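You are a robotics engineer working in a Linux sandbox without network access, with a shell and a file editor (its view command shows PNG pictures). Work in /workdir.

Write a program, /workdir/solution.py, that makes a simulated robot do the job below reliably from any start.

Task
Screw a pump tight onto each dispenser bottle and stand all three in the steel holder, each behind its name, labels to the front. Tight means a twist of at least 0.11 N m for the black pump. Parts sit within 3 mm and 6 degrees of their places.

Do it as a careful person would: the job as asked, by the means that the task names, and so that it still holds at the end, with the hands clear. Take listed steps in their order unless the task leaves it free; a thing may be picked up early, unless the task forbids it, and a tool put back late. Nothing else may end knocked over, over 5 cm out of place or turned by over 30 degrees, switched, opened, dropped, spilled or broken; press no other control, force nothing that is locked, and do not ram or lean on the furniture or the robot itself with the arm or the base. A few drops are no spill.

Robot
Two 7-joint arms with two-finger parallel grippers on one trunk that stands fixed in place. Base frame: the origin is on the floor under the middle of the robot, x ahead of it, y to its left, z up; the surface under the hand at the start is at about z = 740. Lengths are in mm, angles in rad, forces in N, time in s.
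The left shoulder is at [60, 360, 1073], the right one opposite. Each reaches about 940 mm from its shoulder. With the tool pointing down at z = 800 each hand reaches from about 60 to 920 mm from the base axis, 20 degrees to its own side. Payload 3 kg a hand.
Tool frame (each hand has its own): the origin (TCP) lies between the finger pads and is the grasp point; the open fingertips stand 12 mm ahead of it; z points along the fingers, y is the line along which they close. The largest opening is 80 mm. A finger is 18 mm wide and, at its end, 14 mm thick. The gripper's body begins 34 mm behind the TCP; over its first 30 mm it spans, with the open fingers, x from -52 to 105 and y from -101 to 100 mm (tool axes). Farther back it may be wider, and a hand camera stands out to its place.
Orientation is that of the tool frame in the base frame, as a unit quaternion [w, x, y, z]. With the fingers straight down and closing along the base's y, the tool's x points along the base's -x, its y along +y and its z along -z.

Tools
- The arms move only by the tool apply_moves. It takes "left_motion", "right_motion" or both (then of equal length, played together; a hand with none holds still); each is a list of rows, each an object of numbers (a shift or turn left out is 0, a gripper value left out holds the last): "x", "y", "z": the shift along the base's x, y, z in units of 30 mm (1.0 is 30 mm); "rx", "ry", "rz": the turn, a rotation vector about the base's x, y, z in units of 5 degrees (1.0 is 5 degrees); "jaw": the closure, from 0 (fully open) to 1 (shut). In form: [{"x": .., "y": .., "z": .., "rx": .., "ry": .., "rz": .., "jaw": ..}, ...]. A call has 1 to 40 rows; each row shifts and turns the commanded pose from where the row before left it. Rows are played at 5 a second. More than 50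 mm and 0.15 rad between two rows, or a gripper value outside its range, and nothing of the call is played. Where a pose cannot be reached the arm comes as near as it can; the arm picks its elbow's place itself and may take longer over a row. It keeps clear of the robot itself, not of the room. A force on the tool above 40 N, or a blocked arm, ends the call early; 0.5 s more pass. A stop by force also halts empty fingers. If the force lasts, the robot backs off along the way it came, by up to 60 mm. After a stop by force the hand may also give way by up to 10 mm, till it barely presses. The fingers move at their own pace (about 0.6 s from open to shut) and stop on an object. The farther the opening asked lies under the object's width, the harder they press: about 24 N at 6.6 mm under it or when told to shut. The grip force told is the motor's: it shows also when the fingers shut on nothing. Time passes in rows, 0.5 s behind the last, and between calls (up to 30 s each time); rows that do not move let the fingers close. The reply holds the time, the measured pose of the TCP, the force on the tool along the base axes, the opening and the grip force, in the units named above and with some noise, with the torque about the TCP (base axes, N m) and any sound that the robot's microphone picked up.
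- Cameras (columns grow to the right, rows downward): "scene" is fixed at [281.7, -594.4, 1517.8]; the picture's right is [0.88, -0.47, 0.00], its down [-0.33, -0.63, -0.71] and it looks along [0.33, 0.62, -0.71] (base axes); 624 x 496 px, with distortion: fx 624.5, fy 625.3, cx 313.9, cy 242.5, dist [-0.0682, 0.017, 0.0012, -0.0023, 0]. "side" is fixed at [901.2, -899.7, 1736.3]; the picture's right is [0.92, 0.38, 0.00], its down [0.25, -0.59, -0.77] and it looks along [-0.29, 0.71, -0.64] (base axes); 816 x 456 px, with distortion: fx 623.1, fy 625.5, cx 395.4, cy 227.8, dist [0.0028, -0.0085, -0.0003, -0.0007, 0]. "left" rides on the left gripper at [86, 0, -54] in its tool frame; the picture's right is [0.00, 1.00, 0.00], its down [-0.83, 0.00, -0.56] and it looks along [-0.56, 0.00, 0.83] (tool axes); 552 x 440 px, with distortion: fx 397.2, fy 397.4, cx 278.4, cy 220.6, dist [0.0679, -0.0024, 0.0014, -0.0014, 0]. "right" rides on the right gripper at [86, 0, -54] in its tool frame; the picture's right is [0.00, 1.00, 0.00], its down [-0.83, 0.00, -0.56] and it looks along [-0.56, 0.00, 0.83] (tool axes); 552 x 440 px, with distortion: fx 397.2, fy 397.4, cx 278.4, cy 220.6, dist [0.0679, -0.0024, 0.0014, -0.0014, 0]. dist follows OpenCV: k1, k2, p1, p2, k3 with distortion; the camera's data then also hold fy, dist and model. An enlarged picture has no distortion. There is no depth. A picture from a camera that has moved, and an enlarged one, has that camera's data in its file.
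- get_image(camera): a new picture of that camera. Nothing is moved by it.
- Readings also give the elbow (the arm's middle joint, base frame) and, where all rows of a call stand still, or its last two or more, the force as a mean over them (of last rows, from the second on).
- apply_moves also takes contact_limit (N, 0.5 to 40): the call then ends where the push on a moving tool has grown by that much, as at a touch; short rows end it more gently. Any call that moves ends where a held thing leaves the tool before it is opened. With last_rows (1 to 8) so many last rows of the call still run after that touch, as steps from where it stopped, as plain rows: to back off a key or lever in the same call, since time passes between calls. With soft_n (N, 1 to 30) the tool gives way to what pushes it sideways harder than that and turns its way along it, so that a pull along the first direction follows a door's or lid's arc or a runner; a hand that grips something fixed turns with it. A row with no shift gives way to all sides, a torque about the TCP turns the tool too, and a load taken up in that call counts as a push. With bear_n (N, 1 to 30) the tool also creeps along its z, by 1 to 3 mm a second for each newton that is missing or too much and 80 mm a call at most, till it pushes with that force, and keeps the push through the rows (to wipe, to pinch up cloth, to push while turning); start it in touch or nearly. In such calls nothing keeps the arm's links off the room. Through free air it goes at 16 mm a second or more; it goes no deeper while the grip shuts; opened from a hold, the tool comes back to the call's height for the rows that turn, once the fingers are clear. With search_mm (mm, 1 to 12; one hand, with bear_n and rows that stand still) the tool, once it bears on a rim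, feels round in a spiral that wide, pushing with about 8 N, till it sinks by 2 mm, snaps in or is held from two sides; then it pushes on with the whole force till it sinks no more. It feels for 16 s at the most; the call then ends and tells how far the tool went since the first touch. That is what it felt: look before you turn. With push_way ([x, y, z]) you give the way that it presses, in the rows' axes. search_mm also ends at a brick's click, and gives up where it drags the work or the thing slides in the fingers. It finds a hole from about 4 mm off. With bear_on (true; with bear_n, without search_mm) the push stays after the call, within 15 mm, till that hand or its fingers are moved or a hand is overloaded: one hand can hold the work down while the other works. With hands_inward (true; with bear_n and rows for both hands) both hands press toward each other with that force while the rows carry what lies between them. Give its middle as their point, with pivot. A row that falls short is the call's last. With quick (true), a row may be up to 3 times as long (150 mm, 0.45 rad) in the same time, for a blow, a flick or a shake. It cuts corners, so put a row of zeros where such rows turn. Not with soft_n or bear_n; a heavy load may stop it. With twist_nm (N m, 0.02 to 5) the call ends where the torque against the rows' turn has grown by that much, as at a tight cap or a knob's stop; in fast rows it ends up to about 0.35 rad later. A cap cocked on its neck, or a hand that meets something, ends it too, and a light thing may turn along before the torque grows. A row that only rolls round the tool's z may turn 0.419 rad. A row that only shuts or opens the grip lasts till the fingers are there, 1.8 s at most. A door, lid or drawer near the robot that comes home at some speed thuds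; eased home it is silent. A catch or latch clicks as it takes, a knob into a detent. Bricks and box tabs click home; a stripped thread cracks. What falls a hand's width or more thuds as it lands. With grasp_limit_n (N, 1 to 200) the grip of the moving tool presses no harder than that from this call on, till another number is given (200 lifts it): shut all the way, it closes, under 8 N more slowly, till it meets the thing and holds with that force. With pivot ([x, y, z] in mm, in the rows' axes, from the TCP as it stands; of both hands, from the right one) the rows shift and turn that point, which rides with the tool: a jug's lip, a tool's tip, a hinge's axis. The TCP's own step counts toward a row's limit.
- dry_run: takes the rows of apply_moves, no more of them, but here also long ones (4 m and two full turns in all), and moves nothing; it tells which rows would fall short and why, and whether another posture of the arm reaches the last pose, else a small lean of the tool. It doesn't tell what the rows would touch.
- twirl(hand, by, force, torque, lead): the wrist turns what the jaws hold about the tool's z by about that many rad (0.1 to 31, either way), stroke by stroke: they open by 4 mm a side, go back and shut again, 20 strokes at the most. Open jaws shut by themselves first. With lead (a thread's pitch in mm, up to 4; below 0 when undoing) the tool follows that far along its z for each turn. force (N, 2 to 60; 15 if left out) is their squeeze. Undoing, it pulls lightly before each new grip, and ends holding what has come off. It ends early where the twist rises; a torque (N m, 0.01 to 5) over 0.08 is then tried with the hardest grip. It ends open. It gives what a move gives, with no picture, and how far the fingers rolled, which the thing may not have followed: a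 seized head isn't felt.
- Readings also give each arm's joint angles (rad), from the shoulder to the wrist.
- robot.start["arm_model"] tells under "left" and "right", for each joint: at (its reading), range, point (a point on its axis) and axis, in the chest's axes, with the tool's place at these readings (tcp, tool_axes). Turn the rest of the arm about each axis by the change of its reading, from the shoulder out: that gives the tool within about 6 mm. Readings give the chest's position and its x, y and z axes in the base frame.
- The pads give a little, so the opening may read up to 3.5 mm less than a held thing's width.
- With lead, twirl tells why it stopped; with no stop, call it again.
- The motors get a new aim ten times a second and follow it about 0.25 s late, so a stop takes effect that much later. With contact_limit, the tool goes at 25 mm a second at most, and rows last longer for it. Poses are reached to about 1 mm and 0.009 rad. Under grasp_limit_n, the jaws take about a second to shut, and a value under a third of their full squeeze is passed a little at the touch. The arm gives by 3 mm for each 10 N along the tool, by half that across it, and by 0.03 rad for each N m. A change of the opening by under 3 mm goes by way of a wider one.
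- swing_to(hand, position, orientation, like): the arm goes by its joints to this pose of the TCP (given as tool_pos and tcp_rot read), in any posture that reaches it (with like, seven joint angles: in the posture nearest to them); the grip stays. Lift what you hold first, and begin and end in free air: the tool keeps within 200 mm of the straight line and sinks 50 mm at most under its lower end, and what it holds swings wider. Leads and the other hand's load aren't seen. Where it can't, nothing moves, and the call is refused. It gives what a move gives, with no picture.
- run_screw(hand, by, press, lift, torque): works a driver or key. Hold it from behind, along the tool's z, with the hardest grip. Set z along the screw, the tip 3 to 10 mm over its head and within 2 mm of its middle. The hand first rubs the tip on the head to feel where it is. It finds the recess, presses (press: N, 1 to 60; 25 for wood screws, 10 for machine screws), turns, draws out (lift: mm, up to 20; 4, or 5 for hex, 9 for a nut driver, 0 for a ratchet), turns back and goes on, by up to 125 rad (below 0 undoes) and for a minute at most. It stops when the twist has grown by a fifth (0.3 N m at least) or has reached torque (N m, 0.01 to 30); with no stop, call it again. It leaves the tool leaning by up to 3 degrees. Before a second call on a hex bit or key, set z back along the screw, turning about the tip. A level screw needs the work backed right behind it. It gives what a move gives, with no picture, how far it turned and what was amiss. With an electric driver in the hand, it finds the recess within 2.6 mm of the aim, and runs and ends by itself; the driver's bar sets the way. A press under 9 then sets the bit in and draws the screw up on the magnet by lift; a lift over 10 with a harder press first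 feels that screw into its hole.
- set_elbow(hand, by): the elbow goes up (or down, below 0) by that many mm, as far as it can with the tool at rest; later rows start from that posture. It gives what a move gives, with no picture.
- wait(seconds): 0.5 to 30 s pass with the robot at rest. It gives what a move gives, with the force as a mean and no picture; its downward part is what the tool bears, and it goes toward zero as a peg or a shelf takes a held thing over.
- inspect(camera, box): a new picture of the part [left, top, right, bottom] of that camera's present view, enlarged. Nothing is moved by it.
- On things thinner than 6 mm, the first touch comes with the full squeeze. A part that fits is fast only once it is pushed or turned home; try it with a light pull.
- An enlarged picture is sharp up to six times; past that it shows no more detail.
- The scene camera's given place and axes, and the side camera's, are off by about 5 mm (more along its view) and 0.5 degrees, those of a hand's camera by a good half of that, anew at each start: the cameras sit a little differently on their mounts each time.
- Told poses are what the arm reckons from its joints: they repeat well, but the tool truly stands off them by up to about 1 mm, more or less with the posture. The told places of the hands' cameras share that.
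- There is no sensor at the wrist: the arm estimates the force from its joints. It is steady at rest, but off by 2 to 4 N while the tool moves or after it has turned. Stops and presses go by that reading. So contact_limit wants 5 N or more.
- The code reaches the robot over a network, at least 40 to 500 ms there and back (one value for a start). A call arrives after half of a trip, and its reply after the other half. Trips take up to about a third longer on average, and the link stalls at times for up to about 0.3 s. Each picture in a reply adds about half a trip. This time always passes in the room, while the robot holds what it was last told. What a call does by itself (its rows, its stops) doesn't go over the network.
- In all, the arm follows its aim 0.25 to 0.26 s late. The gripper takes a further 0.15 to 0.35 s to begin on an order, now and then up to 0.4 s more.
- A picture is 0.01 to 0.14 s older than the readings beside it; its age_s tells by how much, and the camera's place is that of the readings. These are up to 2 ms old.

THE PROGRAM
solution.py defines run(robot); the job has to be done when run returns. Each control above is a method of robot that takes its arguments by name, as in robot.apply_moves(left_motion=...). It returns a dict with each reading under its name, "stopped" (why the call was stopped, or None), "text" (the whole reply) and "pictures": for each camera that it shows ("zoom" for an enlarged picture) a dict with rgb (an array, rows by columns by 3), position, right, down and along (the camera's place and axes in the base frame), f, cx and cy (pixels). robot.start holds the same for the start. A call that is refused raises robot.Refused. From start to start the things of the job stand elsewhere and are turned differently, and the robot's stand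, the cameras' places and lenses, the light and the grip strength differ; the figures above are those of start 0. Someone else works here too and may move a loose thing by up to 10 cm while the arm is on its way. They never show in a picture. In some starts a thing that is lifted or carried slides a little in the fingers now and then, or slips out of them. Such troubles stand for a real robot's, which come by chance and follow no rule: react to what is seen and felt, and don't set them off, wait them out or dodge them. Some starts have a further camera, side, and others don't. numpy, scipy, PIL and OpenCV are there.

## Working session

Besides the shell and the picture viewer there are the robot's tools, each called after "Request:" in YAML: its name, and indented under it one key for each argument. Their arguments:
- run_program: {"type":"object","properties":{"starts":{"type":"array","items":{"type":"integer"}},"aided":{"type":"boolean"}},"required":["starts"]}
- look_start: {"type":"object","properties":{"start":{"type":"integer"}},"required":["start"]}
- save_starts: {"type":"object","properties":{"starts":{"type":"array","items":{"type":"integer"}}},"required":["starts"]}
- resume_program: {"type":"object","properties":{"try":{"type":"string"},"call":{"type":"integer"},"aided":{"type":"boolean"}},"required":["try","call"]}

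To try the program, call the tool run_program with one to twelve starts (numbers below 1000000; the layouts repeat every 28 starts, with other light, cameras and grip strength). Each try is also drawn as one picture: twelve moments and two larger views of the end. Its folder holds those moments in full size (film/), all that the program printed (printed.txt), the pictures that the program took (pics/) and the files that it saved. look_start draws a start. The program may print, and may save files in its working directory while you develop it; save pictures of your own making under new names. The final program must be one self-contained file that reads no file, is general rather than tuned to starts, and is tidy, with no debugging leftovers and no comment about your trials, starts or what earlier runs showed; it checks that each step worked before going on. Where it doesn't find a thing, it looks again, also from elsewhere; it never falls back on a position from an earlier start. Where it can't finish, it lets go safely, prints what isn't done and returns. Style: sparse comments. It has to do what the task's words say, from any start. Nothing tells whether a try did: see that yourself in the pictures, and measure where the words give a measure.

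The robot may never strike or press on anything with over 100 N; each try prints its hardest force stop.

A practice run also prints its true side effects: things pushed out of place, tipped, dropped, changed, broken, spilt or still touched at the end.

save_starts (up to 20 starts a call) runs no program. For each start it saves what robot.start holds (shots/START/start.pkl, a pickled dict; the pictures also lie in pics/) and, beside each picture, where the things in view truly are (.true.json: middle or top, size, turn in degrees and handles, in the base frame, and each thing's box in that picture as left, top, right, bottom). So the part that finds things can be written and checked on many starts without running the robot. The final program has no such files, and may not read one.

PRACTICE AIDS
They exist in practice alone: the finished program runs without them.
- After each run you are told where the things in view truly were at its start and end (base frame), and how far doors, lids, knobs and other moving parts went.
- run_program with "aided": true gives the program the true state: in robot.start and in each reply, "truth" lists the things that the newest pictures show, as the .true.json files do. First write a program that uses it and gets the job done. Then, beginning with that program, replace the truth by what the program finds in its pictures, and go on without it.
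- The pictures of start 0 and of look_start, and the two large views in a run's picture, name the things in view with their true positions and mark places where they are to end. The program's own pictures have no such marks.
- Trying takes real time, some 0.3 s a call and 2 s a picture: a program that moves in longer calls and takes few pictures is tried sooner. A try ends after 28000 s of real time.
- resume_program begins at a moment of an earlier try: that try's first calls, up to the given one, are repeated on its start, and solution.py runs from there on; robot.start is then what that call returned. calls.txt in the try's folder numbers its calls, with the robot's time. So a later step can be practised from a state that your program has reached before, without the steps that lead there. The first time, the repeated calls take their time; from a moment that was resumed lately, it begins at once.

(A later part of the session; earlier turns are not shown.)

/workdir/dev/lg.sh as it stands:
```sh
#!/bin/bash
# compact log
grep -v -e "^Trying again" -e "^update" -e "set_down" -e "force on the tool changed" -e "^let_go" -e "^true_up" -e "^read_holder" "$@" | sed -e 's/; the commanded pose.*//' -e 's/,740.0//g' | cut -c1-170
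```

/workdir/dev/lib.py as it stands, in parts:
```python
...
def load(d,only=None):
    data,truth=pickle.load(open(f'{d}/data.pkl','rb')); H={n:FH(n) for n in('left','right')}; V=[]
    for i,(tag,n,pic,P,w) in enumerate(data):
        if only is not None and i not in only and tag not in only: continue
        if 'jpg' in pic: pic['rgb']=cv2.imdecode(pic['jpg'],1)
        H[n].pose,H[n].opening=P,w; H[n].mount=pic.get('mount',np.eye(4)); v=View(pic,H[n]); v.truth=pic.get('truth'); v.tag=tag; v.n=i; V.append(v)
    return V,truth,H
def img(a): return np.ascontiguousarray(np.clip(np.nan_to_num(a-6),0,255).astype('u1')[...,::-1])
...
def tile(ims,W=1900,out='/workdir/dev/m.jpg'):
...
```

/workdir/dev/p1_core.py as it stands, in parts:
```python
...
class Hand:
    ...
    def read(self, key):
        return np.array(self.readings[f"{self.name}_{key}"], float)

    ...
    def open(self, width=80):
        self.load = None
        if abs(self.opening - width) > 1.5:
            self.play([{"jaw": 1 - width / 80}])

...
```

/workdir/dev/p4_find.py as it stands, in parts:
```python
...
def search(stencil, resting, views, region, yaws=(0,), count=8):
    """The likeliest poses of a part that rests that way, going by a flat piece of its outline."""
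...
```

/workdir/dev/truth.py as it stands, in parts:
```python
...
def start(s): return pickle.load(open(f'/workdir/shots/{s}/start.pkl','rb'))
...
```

```bash
cd /workdir; grep -a -n "" runs/026_start0/log.txt | grep -a -v "force on the tool changed" | sed -n '1,22p' | cut -c1-330; echo ...; grep -a -A60 "#561" runs/026_start0/log.txt | grep -a -v -e "force on the tool changed" -e "^Trying" | cut -c1-330 | head -50; grep -a -B8 "#561" runs/026_start0/log.txt | cut -c1-200
```

```text
1:update=> v2-9 holder(664.0,153.6,740.0 143.4) rack(636.6,-257.4,740.0 65.2) leaflet(855.2,7.0,740.0 -89.8) shampoo(467.6,206.5,740.0 -68.4) conditi(640.7,313.1,740.0 -12.3) shower (454.1,358.0,740.0 -2.3) pump(635.6,-256.0,875.0 -130.1) pump(607.9,-314.8,875.0 -109.3) pump(633.6,-31.8,753.6 ax-28.7 roll-13) 52s
2:true_up #19 v10 L
3: look_round=> v10 conditi(643.4,313.4,740.0 -12.3) 0.87 TRUE[644, 314, 816] -80 t0 mount [-0.65 -0.42  3.79] 
4:true_up #28 v14 R
5: look_round=> v14 shampoo(471.5,206.6,740.0 -68.4) 0.93 TRUE[471, 206, 816] -35 t0 mount [-0.9  -1.15 -1.21] 
6:read_holder #37 v18
7:bring_to_work #40 v19 shampoo(471.5,206.6,740.0 -68.4)
8: plan=> [L,G(z122 yaw-60 lean0),(540.0,-69.0,740.0 120.0)] 10s
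9: sight=> v19 shampoo(470.5,206.5,740.0 -68.4) 0.93 TRUE[471, 206, 816] -35 t0 
10:      #50 t=141.2 apply_moves stopped: stopped in row 4 (left hand): the held thing left the tool; the commanded pose is now the measured one ['stopped in row 4 (left hand): the held thing left the tool; the commanded pose is now the measured one']
11:!! #50 v20 sup 0.93 the left hand did not get through: stopped in row 4 (left hand): the held thing left the tool; the commanded pose is now the measured one
12:Trying again: the left hand did not get through: stopped in row 4 (left hand): the held thing left the tool; the commanded pose is now the measured one.
13:let_go #50 v20
14:update=> v20-27 holder(664.4,152.5,740.0 143.1) rack(634.5,-254.4,740.0 65.1) leaflet(855.2,7.0,740.0 -89.8) shampoo(468.8,207.4,740.0 -14.8) conditi(643.6,312.3,740.0 -35.5) shower (456.8,356.9,740.0 -2.7) pump(633.7,-254.1,875.0 -130.4) pump(605.7,-313.0,875.0 -110.0) pump(631.7,-29.0,755.8 ax-28.7 roll-17) 
15:bring_to_work #73 v28 shampoo(468.8,207.4,740.0 -14.8)
16: plan=> [L,G(z122 yaw120 lean0),(513.3,-96.6,740.0 0.0)] 11s
17: sight=> v28 shampoo(468.8,207.5,740.0 -14.8) 0.93 TRUE[469, 208, 816] -37 t0 
18: check_grip=> #87 v29 grip(-0.9,0.1,125.2 120.3 t0.3) shampoo(514.1,-97.0,787.0 0.3 t0.6) w51.6 TRUE[514, -95, 867] -22 t1 
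19: feed=> #90 (513.5,-95.9,736.7 0.3) for (513.3,-96.6,740.0 0.0) 
20:update=> v30-37 holder(664.4,152.7,740.0 143.1) rack(634.3,-254.5,740.0 65.2) leaflet(855.2,7.0,740.0 -89.8) shampoo(514.9,-95.6,740.0 -1.1) conditi(643.7,312.4,740.0 -22.6) shower (457.1,357.0,740.0 -4.3) pump(633.5,-254.1,875.0 -130.1) pump(605.5,-313.1,875.0 -109.9) pump(631.5,-29.2,755.7 ax-28.7 roll-21) 
21:fit_pump #110 v38 shampoo(514.9,-95.6,740.0 -1.1) G(z59 yaw-6 lean90)
22: look_round=> v38 shampoo(513.7,-94.8,740.0 -1.1) 0.95 TRUE[513, -95, 816] -22 t0 mount [-1.04 -1.22 -1.2 ] 
...
      #561 t=1008.6 swing_to stopped: stopped (right hand): the held thing left the tool; the commanded pose is now the measured one ['heard: thud', 'stopped (right hand): the held thing left the tool; the commanded pose is now the measured one']
!! #561 v134 sup 0.86 the right arm did not get through: stopped (right hand): the held thing left the tool; the commanded pose is now the measured one
let_go #561 v134
update=> v134-141 holder(664.6,152.4,740.0 143.0) rack(633.7,-254.2,740.0 65.0) leaflet(855.2,7.0,740.0 -89.8) shampoo*(737.8,107.2,747.0 146.4) conditi*(664.6,152.6,747.0 143.2) shower (457.1,356.6,740.0 28.6) pump(535.3,-150.1,754.9 ax21.1 roll-160) 12s
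stand #584 v142 shampoo*(737.8,107.2,747.0 146.4)
 look_round=> v142 shampoo*(731.4,104.8,747.0 142.7) 0.75 TRUE[732, 105, 823] 143 t0 mount [-0.67 -0.79  3.2 ] 
update=> v146-153 holder(664.9,152.3,740.0 143.0) rack(633.7,-254.3,740.0 65.1) leaflet(855.2,7.0,740.0 -89.8) shampoo*(730.6,104.1,747.0 139.0) conditi*(665.0,152.6,747.0 143.1) shower (457.2,356.6,740.0 44.3) pump(535.1,-150.3,755.1 ax21.1 roll-160) 
hang_up #611 v154 pump(535.1,-150.3,755.1 ax21.1 roll-160)
 plan=> [R,G(z10 yaw0 lean90),(633.7,-254.3,883.0 -24.9)] 
 sight=> v154 pump(533.8,-149.9,755.1 ax20.9 roll-160) 0.90 TRUE[492, -155, 752] 111 t90 
!! #625 v155 sup 0.90 there is no place to look from
let_go #625 v155
update=> v155-162 holder(664.9,152.4,740.0 143.0) rack(633.7,-254.1,740.0 65.0) leaflet(855.2,7.0,740.0 -89.8) shampoo*(730.5,104.2,747.0 138.9) conditi*(664.8,152.7,747.0 142.0) shower (457.1,357.0,740.0 30.6) pump(535.0,-150.7,755.3 ax20.2 roll-160) 11s
hang_up #654 v163 pump(535.0,-150.7,755.3 ax20.2 roll-160)
 plan=> [R,G(z10 yaw0 lean90),(633.7,-254.1,883.0 -25.0)] 
 sight=> v163 pump(534.0,-150.3,755.3 ax19.9 roll-159) 0.90 TRUE[492, -154, 752] 110 t90 
!! #668 v164 sup 0.90 there is no place to look from
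let_go #668 v164
update=> v164-171 holder(664.8,152.5,740.0 143.0) rack(634.0,-253.8,740.0 65.1) leaflet(855.2,7.0,740.0 -89.8) shampoo*(737.1,106.7,747.0 146.8) conditi*(664.9,152.8,747.0 143.1) shower (457.3,357.2,740.0 35.5) pump(534.9,-151.5,755.4 ax19.4 roll-161) 11s
hang_up #696 v172 pump(534.9,-151.5,755.4 ax19.4 roll-161)
 plan=> [R,G(z10 yaw0 lean90),(661.4,-194.8,883.0 -24.9)] 
 sight=> v172 pump(533.7,-150.6,755.4 ax19.2 roll-159) 0.89 TRUE[491, -154, 752] 110 t90 
!! #708 v173 sup 0.89 there is no place to look from
let_go #708 v173
update=> v173-180 holder(664.8,152.4,740.0 143.0) rack(633.9,-254.3,740.0 65.0) leaflet(855.2,7.0,740.0 -89.8) shampoo*(738.2,107.3,747.0 146.6) conditi*(664.7,152.6,747.0 142.4) shower (457.3,357.2,740.0 2.9) pump(535.9,-150.8,754.8 ax18.9 roll-159) 12s
hang_up #736 v181 pump(535.9,-150.8,754.8 ax18.9 roll-159)
 plan=> [R,G(z10 yaw0 lean90),(633.9,-254.3,883.0 -25.0)] 
 sight=> v181 pump(533.9,-150.6,754.8 ax18.6 roll-159) 0.90 TRUE[492, -154, 752] 109 t90 
      #749 t=1352.9 apply_moves stopped: stopped in row 1 (right hand): the held thing left the tool; the commanded pose is now the measured one ['stopped in row 1 (right hand): the held thing left the tool; the commanded pose is now the measured one']
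!! #749 v182 sup 0.90 the right hand did not get through: stopped in row 1 (right hand): the held thing left the tool; the commanded pose is now the measured one
let_go #749 v182
update=> v182-189 holder(664.8,152.4,740.0 143.0) rack(634.0,-254.2,740.0 65.1) leaflet(855.2,7.0,740.0 -89.8) shampoo*(737.6,107.0,747.0 146.7) conditi*(664.7,152.7,747.0 142.6) shower (457.0,357.2,740.0 -13.3) pump(549.0,-207.4,754.9 ax17.8 roll-19) 9s
hang_up #772 v190 pump(549.0,-207.4,754.9 ax17.8 roll-19)
 plan=> None 
 lay_handy #772 v190 pump(549.0,-207.4,754.9 ax17.8 roll-19)
  plan=> [R,G(z-85 yaw180 lean-90),(507.2,-36.7,758.6 ax-145.0 roll-0)] 3s
  sight=> v190 pump(550.0,-206.0,754.9 ax17.9 roll-19) 0.95 TRUE[511, -229, 752] 108 t90 
  check_grip=> #787 v190 grip(-84.7,0.1,3.2 ax179.8 roll161) pump(507.8,-36.3,809.9 ax-145.0 roll-19) w4.2 TRUE[537, -3, 807] -56 t90 
  feed=> #790 (507.9,-36.4,754.8 ax-144.9 roll-19) for (507.2,-36.7,758.6 ax-145.0 roll-19) 
update=> v191-198 holder(664.6,152.4,740.0 143.0) rack(633.8,-254.2,740.0 65.1) leaflet(855.2,7.0,740.0 -89.8) shampoo*(730.1,104.2,747.0 137.8) conditi*(664.7,152.7,747.0 142.0) shower (456.9,357.4,740.0 -17.7) pump(511.8,-35.3,754.5 ax-145.6 roll-25) 
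stand #813 v199 shampoo*(730.1,104.2,747.0 137.8)
 look_round=> v199 shampoo*(731.3,104.7,747.0 142.1) 0.77 TRUE[732, 105, 823] 143 t0 mount [-0.67 -0.87  2.96] 
update=> v203-210 holder(665.0,152.3,740.0 142.9) rack(633.9,-254.2,740.0 65.0) leaflet(855.2,7.0,740.0 -89.8) shampoo*(730.7,103.8,747.0 139.3) conditi*(665.0,152.6,747.0 142.9) shower (457.3,356.8,740.0 -20.0) pump(511.8,-35.2,754.2 ax-145.5 roll-25) 
hang_up #840 v211 pump(511.8,-35.2,754.2 ax-145.5 roll-25)
 plan=> [R,G(z11 yaw180 lean-75),(606.4,-313.2,883.0 80.0)] 
 sight=> v211 pump(509.3,-35.9,754.2 ax-145.4 roll-20) 0.94 TRUE[537, -4, 752] -56 t90 
 check_grip=> #858 v212 grip(12.1,0.3,3.4 125.0 t75.0) pump(605.2,-315.7,1026.1 99.9 t0.9) w30.9 TRUE[617, -312, 985] 101 t0 
 feed=> #865 (605.9,-312.8,878.5 99.9) for (606.4,-313.2,883.0 99.8) 
Not done: the shower gel bottle has no tight pump and is not in the holder.
 feed=> #515 (664.5,153.8,747.1 142.5) for (664.8,153.6,747.0 142.7) 
 sight=> v119 conditi*(665.1,153.6,747.0 142.7) 0.80 TRUE[665, 154, 823] 144 t0 
 sight=> v120 holder(664.8,153.3,740.0 143.2) 0.67 TRUE[665, 154, 762] 143 t0 
 look_round=> v121 conditi*(665.1,153.7,747.0 142.6) 0.76 TRUE[665, 154, 823] 144 t0 mount [-0.63 -0.66  3.62] 
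update=> v125-132 holder(664.6,152.5,740.0 143.1) rack(633.6,-254.2,740.0 65.0) leaflet(855.2,7.0,740.0 -89.8) shampoo*(730.3,104.1,747.0 139.7) conditi*(664.7,152.7,747.0 143.5) shower (456.8,357.1,7
hang_up #548 v133 pump(631.2,-28.7,754.9 ax-28.8 roll-18)
 plan=> [R,G(z10 yaw0 lean90),(661.1,-195.3,883.0 -25.0)] 
 sight=> v133 pump(628.8,-28.2,754.9 ax-29.0 roll-21) 0.86 TRUE[588, -18, 752] 61 t90 
      #561 t=1008.6 swing_to stopped: stopped (right hand): the held thing left the tool; the commanded pose is now the measured one ['heard: thud', 'stopped (right hand): the held thing left the tool
!! #561 v134 sup 0.86 the right arm did not get through: stopped (right hand): the held thing left the tool; the commanded pose is now the measured one
Trying again: the right arm did not get through: stopped (right hand): the held thing left the tool; the commanded pose is now the measured one.
let_go #561 v134
```

```bash
cd /workdir; python3 - <<'E'
import re,glob
errs=[]
for f in sorted(glob.glob('runs/026_*/log.txt')):
    L=open(f,errors='ignore').read().split('\n')
    for i,l in enumerate(L):
        m=re.match(r'\s+label (\S+) rel',l)
        if m:
            t=re.search(r'TRUE\[.*?\] (\S+)',L[i-1])
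            if t: errs.append(round((float(m[1])-float(t[1])+180)%360-180,1))
print(sorted(errs))
E
grep -a -A200 "#568 t" runs/026_start26/log.txt | bash dev/lg.sh -a | grep -a -v -e "sight=>" -e "stroke=>" -e "stopped:" | cut -c1-150 | head -60
```

```text
[-1.8, -1.6, -1.6, -1.6, -1.6, -1.4, -1.3, -1.3, -1.3, -1.3, -1.2, -1.2, -1.2, -1.1, -1.1, -1.1, -1.1, -1.1, -1.0, -1.0, -1.0, -0.9, -0.8, -0.7, -0.6, -0.6, -0.6, -0.5, -0.5, -0.4, -0.4, -0.3, -0.2, -0.2, -0.2, -0.2, -0.2, -0.2, -0.1, -0.1, -0.1, 0.0, 0.0, 0.0, 0.1, 0.1, 0.1, 0.1, 0.2, 0.2, 0.2, 0.2, 0.3, 0.4, 0.4, 0.4, 0.5, 0.5, 0.6, 0.6, 0.6, 0.6, 0.6, 0.7, 0.7, 0.8, 0.8, 1.0, 1.3, 1.4, 1.5]
!! #568 v134 sup 0.86 the right hand did not get through: stopped in row 1 (right hand): the held thing left the tool
hang_up #591 v142 pump(464.0,-267.0,758.2 ax144.1 roll66)
 plan=> [R,G(z11 yaw180 lean-65),(528.0,-76.6,883.0 59.0)] 
 check_grip=> #608 v143 grip(6.8,-0.8,8.5 -103.5 t65.1) pump(529.6,-76.0,1029.1 -2.2 t0.7) w30.9 TRUE[540, -77, 987] 80 t0 
    landed #616 4.1 at [525.3 -80.5 893.6] TRUE[537, -79, 835] 83 t1
 feed=> #616 (528.4,-76.7,883.9 -2.5) for (528.0,-76.6,883.0 -2.4) 
bring_to_work #639 v152 conditi(644.2,466.5 -49.5)
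 plan=> [L,G(z122 yaw90 lean0),(406.7,-69.0 90.0)] 4s
!! #649 v153 sup 0.85 the left hand did not get through: stopped in row 7 (left hand): the held thing left the tool
bring_to_work #672 v161 conditi(356.8,209.7 -7.3)
 plan=> [R,G(z122 yaw210 lean0),(486.7,-206.9 -90.0)] 6s
!! #682 v162 sup 0.97 the right hand did not get through: stopped in row 4 (right hand): the held thing left the tool
bring_to_work #705 v170 conditi(356.7,209.4 -11.5)
 plan=> [R,G(z122 yaw210 lean0),(406.7,-69.0 -30.0)] 7s
 check_grip=> #717 v171 grip(1.4,-0.3,120.0 -150.0 t0.4) conditi(405.2,-69.0,791.3 -30.2 t0.5) w51.7 TRUE[405, -69, 866] -107 t0 
    landed #721 5.3 at [407.7 -68.9 861.2] TRUE[407, -69, 816] -107 t0
 feed=> #721 (405.9,-68.3,741.2 -30.2) for (406.7,-69.0 -30.0) 
fit_pump #742 v180 conditi(408.3,-68.6 -45.1) G(z59 yaw18 lean90)
 look_round=> v180 conditi(406.8,-68.3 -45.1) 0.93 TRUE[406, -68, 816] -107 t0 mount [ 0.26 -1.58 -2.8 ] 
  label -108.6 rel -63.5
 steady #750 v184 conditi(406.8,-68.3 -45.1) G(z59 yaw18 lean90)
 fetch_pump #764 v186 (406.5,-68.2,883.3 -108.6)
  plan=> [R,G(z16 yaw-90 lean0),(406.5,-68.2,943.3 -108.6)] 
  check_grip=> #778 v187 grip(-0.2,0.8,15.9 -90.0 t0.7) pump(405.9,-66.1,1037.2 -108.2 t0.6) w30.4 TRUE[394, -63, 996] -108 t1 
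    landed #788 4.0 at [406.4 -69.2 899.2] TRUE[395, -65, 843] -108 t0
  feed=> #788 (406.7,-68.4,883.3 -108.7 t0.3) for (406.5,-68.2,883.3 -108.6) 
 let_go #837 v193
stand #862 v201 conditi*(407.2,-69.0 -110.7)
 look_round=> v201 conditi*(406.3,-68.8 -110.4) 0.95 TRUE[406, -68, 816] -110 t0 mount [-0.3  -1.54  2.25] 
  label -111.1 rel -0.8
 plan=> [L,G(z153 yaw-90 lean0),(578.1,216.1,747.0 176.4)] 
!! #878 v206 sup 0.96 the conditioner slipped out of the fingers
stand #901 v214 conditi*(407.5,-68.4 -110.9)
 look_round=> v214 conditi*(406.7,-67.7 -110.8) 0.93 TRUE[406, -68, 816] -110 t0 mount [ 0.3  -1.63 -2.49] 
 plan=> [L,G(z153 yaw-90 lean0),(578.2,216.4,747.0 176.4)] 
 check_grip=> #927 v219 grip(0.4,-0.3,153.3 -89.9) conditi*(577.8,215.9,809.5 176.5 t0.3) w30.4 TRUE[578, 217, 885] 178 t0 
    landed #939 5.1 at [576.4 215.4 900.5] TRUE[577, 217, 823] 177 t0
 feed=> #939 (577.2,216.4,747.2 176.0 t0.4) for (577.0,215.8,747.0 176.4) 
 look_round=> v223 conditi*(577.6,216.3,747.0 177.0) 0.77 TRUE[577, 217, 823] 177 t0 mount [-0.35 -1.57  2.07] 
```

```bash
cd /workdir/dev; cp p[0-9]_*.py old/; cat ed.py; cat fake.py plan_test.py; grep -a -B3 "no way to move" ../runs/025_start5/log.txt | cut -c1-420 | head -8; grep -a -A3 "#655 t" ../runs/026_start3/log.txt | cut -c1-100; grep -a -A5 "#655 t" ../runs/026_start3/log.txt | grep -a update | cut -c1-400
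```

```text
def sub(f,a,b,n=1):
    f='/workdir/dev/'+f; s=open(f).read(); assert s.count(a)>=1,(f,a); open(f,'w').write(s.replace(a,b) if n==0 else s.replace(a,b,n))
def between(f,a,b,new):
    f='/workdir/dev/'+f; s=open(f).read(); i=s.index(a); j=s.index(b,i) if b else len(s); open(f,'w').write(s[:i]+new+s[j:])
from lib import *
import json
class Fake:
    class Refused(Exception): pass
    def __init__(s,n):
        s.start=pickle.load(open(f'/workdir/shots/{n}/start.pkl','rb')); s.n=0; s.width=30.5
    def attach(s,job):
        s.job=job; s.cmd={h.name:h.pose for h in job.hands}; s.q={h.name:h.joints for h in job.hands}
    def out(s,n,P):
        return {'stopped':None,f'{n}_tool_pos':P[:3,3],f'{n}_tcp_rot':np.roll(Rotation.from_matrix(P[:3,:3]).as_quat(),1),f'{n}_joint angles':s.q[n]}
    def apply_moves(s,**k):
        s.n+=1; n='left' if 'left_motion' in k else 'right'; h=getattr(s.job,n); extra={}
        P=s.cmd[n]
        for r in k[n+'_motion']:
            v=np.array([r.get(a,0) for a in 'x y z rx ry rz'.split()],float)
            assert np.linalg.norm(v[:3])*30<=50 and np.linalg.norm(v[3:])*5*DEG<=.15
            if 'jaw' in r: extra[n+'_grip_width']=(s.width if abs(P[2,3]-799)>4 else 51.5) if r['jaw']==1 else 80*(1-r['jaw'])
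            if not v.any(): continue
            P=s.cmd[n]=nudged(s.cmd[n],v[:3]*30,v[3:]*5*DEG)
            q,sl=h.arm.solve(P,s.q[n]); s.q[n]=q[0]
            if sl[0]<0: P=(h.arm.links(q)[-1]@h.arm.tool)[0]
        if np.abs(P-s.cmd[n]).max()>6: s.cmd[n]=P
        return {**s.out(n,P),**extra}
    def swing_to(s,hand,position,orientation,like):
        s.n+=1; P=s.cmd[hand]=pose(position,Rotation.from_quat(np.roll(orientation,-1)).as_matrix()); s.q[hand]=np.array(like); return s.out(hand,P)
    def set_elbow(s,hand,by):
        h=getattr(s.job,hand); q,sl=h.arm.natural(s.cmd[hand])
        if sl[0]>0 and abs(q[0,6]-s.q[hand][6])<2: s.q[hand]=q[0]
        return s.out(hand,s.cmd[hand])
def truth_of(n):
    T={}
    for f in glob.glob(f'/workdir/shots/{n}/pics/*.true.json'):
        d=json.load(open(f))
        for t in d if isinstance(d,list) else d['things']: T[t['name'],tuple(t['centre'])]=t
    return list(T.values())
def setup(n,names=KINDS):
    r=Fake(n); job=Job(r); r.attach(job); S=job.scene; tr=truth_of(n)
    S.holder.place=tpose(tt(tr,'holder')[0]); S.rack.place=tpose(tt(tr,'rack')[0])
    for b in S.bottles: b.place=tpose(tt(tr,b.name)[0])
    for t in tt(tr,'pump'):
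        if t['tilt']>45: P=upright(t['centre'],0,(t['yaw']-90)*DEG)@lying(COLLAR_RADIUS)@shift(y=11,z=40)
        else: P=tpose(t)
        S.pumps.append(Part(PUMP,'pump',P))
    L=tt(tr,'leaf'); xs=[p.place[0,3] for p in S.parts]
    S.leaflet.place=tpose(L[0]) if L else upright((max(xs)+130,60),740,-90*DEG)
    S.edge.place=upright((min(min(xs)-70,S.leaflet.place[0,3]-460),0),740,-90*DEG)
    S.names=list(names)
    return job
def why(job,hand,goal=None,q=None,opening=46,ignore=None):
    s=[9]
    if q is None: q,s=hand.arm.natural(goal)
    c,r=hand.arm.outline(q,opening); r=r+8*(r>0); o=job.other(hand); (t,),z=o.arm.outline(o.joints,o.opening)
    b=np.linalg.norm(c[:,:15,None]-t[:15],axis=-1)-r[:15,None]-z[:15]
    d={p.name[:5]:(p.distance(c)-r).min() for p in job.scene.parts if p is not ignore and p is not hand.load}
    d.update(low=(c[...,2]-r).min()-740,stand=(STAND_SIDE-abs(c[:,0,1])).min(),side=(TABLE_SIDE-abs(c[:,:15,1])).min()); d['arm'+str([int(x) for x in np.unravel_index(b.argmin(),b.shape)])]=b.min()
    return f'slack {s[0]:.2f} q{np.atleast_2d(q)[0]} '+' '.join(f'{k}:{v:.0f}' for k,v in d.items() if v<40)
from fake import *
import lib
lib.MOST_STEPS=18
Hand.look=lambda s,p=None:None
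Scene.update=lambda s,v:None
Handler.sight=lambda s,*a,**k:None
class NV:
    def blank(s,*a): pass
    def __bool__(s): return False
Hand.look=lambda s,p=None:NV()
def lr(s,hand,part):
    for i,goal in enumerate(s.circuit(hand,part)): hand.move(goal) if i else s.travel(hand,goal)
    hand.doubt=.2
    if part.place[2,3]==747: LOG.append('v')
Handler.look_round=lr
lib.read_label=lambda b,v:0.
_take=Handler.take
def take(s,h,p,g,*a): s.robot.width=g.width; _take(s,h,p,g,*a)
Handler.take=take
_st=Job.stroke
def st(s,b,p):
    s.right.load=None
    r=min(s.room_to_turn(s.right.joints),THREAD_TURN-b.turned); s.right.move(*[s.right.aim@turn(r*k/3*Z) for k in (1,2,3)]); b.turned+=r
    p.place=at_height(s.right.pose@s.right.grip,877.3); s.right.open(46); return .3*(b.turned>THREAD_TURN-.01)
Job.stroke=st
LOG=[]
def wr(name,f2):
    f=getattr(Job,name)
    def g(s,*a,**k): r=f(s,*a,**k); LOG.append(f2(s,r,*a)); return r
    setattr(Job,name,g)
def lean(g): return f'{np.arccos(-g.tool[2,2])/DEG:.0f}'.replace('0','',int(g.tool[2,2]<-.999))
wr('plan',lambda s,r,p,*a:(f'{p.name[:3]}{r[0].name[0].upper()}{lean(r[1])}' if r else p.name[:3]+'-'))
wr('steady',lambda s,r,b,g:f'hold({b.place[0,3]:.0f},{b.place[1,3]:.0f},{bearing(g.tool[:,2])/DEG:.0f})')
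wr('low_way',lambda s,r,h,g:'NOWAY' if r is None else f'^{max((p@h.grip)[2,3] for p in r)-740:.0f}')
wr('lay_handy',lambda s,r,p:'LAID')
_tr=Handler.travel; SEEN=set(); V=os.environ.get('V')
def tr(s,h,g):
    try: return _tr(s,h,g)
    except Trouble as e:
        key=str(g[:3,3].round())
        if V and key not in SEEN:
            SEEN.add(key); print('   ',e,h.aim[:3,3],g[:3,3],'\n     from',why(s,h,q=h.joints),'\n     to',why(s,h,g),'\n     hi',why(s,h,at_height(g,1150)),'\n     way',why(s,h,q=np.linspace(h.joints,h.arm.natural(g)[0][0],24)).split('] ',1)[1])
        raise
Handler.travel=tr
_fp=Job.fetch_pump
def fp(s,seat):
    try: return _fp(s,seat)
    except Trouble as e:
        key=str(seat[:3,3].round())
        if V and key not in SEEN and 'no pump' in str(e):
            SEEN.add(key)
            for g in s.turning_grasps(seat)[:2]: print('    seat',why(s,s.right,raised(seat,60)@g.tool),'\n    pump',why(s,s.right,s.scene.pumps[0].place@g.tool,ignore=s.scene.pumps[0]))
            print('    left',s.left.joints,s.left.arm.natural(s.left.pose)[0][0],[round(bearing(g.tool[:,0])/DEG) for g in s.turning_grasps(seat)])
            if V=='2': raise KeyboardInterrupt
        raise
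Job.fetch_pump=fp
def go(n,prep=None,names=None):
    names=names or list(itertools.permutations(KINDS))[n%6]
    job=setup(n%28,names); t=time.time(); LOG.clear()
    lib.read_names=lambda p,v:list(names) if p[:3,0]@job.scene.holder.place[:3,0]>0 else None
    job.scene.names=None
    if prep: prep(job)
    lib.print=lambda *a:LOG.append('!'+str(a[0])[13:])
    job.work(); print(n,'DONE' if not job.to_do() else 'FAIL',f'{time.time()-t:.0f}s',job.robot.n,' '.join(k for k,_ in itertools.groupby(LOG)).replace(' ^299','').replace(' ^69','').replace(' ^50','').replace('hold','').replace(' pumR ',' ')[:330],flush=True)
if __name__=='__main__':
    for n in sys.argv[1:]:
        with contextlib.suppress(KeyboardInterrupt): go(int(n))
  plan=> None 
  plan=> None 
  plan=> None 
!! #85 v27 sup 0.26 there is no way to move the pump
Trying again: there is no way to move the pump.
--
  plan=> None 4s
  plan=> None 3s
      #655 t=1406.1 apply_moves stopped: stopped in row 8 (right hand): the held thing left the tool
!! #655 v160 sup 0.86 the right hand did not get through: stopped in row 8 (right hand): the held th
Trying again: the right hand did not get through: stopped in row 8 (right hand): the held thing left
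let_go #655 v160
update=> v160-167 holder(543.2,135.1,740.0 134.9) rack(544.4,-123.0,740.0 80.4) leaflet(799.6,174.9,740.0 -93.4) shampoo*(601.1,76.7,747.0 134.7) conditi(435.2,-72.5,740.0 44.1) shower *(486.0,194.0,747.0 134.8) pump(533.4,-188.3,875.0 128.9) 
```

```bash
cd /workdir; grep -a "update" runs/025_start5/log.txt | sed -n 2p | cut -c1-420; python3 - <<'E'
import pickle
s=pickle.load(open('shots/5/start.pkl','rb')); print([k for k in s]); 
E
cd dev; python3 - <<'E'
from lib import *
V,_,H=load('../runs/025_start5',[23,24,25,26])
tile([img(v.image) for v in V],1200)
E
```

```text
update=> v19-26 holder(646.7,25.8,740.0 65.0) rack(639.6,-292.3,740.0 111.7) leaflet(816.0,121.8,740.0 -91.8) shampoo(598.7,210.5,740.0 26.2) conditi(647.8,301.1,740.0 18.2) shower (426.6,354.9,740.0 -37.8) pump(614.5,-232.1,875.0 -59.0) pump(638.6,-293.1,875.0 -76.9) pump(693.0,-240.9,756.2 ax45.8 roll-160) 11s
['stopped', 'text', 'time_s', 'left_tool_pos', 'left_tcp_rot', 'left_force', 'left_torque', 'left_grip_width', 'left_grip_force', 'left_joint angles', 'left_elbow', 'right_tool_pos', 'right_tcp_rot', 'right_force', 'right_torque', 'right_grip_width', 'right_grip_force', 'right_joint angles', 'right_elbow', 'chest position', 'chest axes', 'pictures', 'arm_model']
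```

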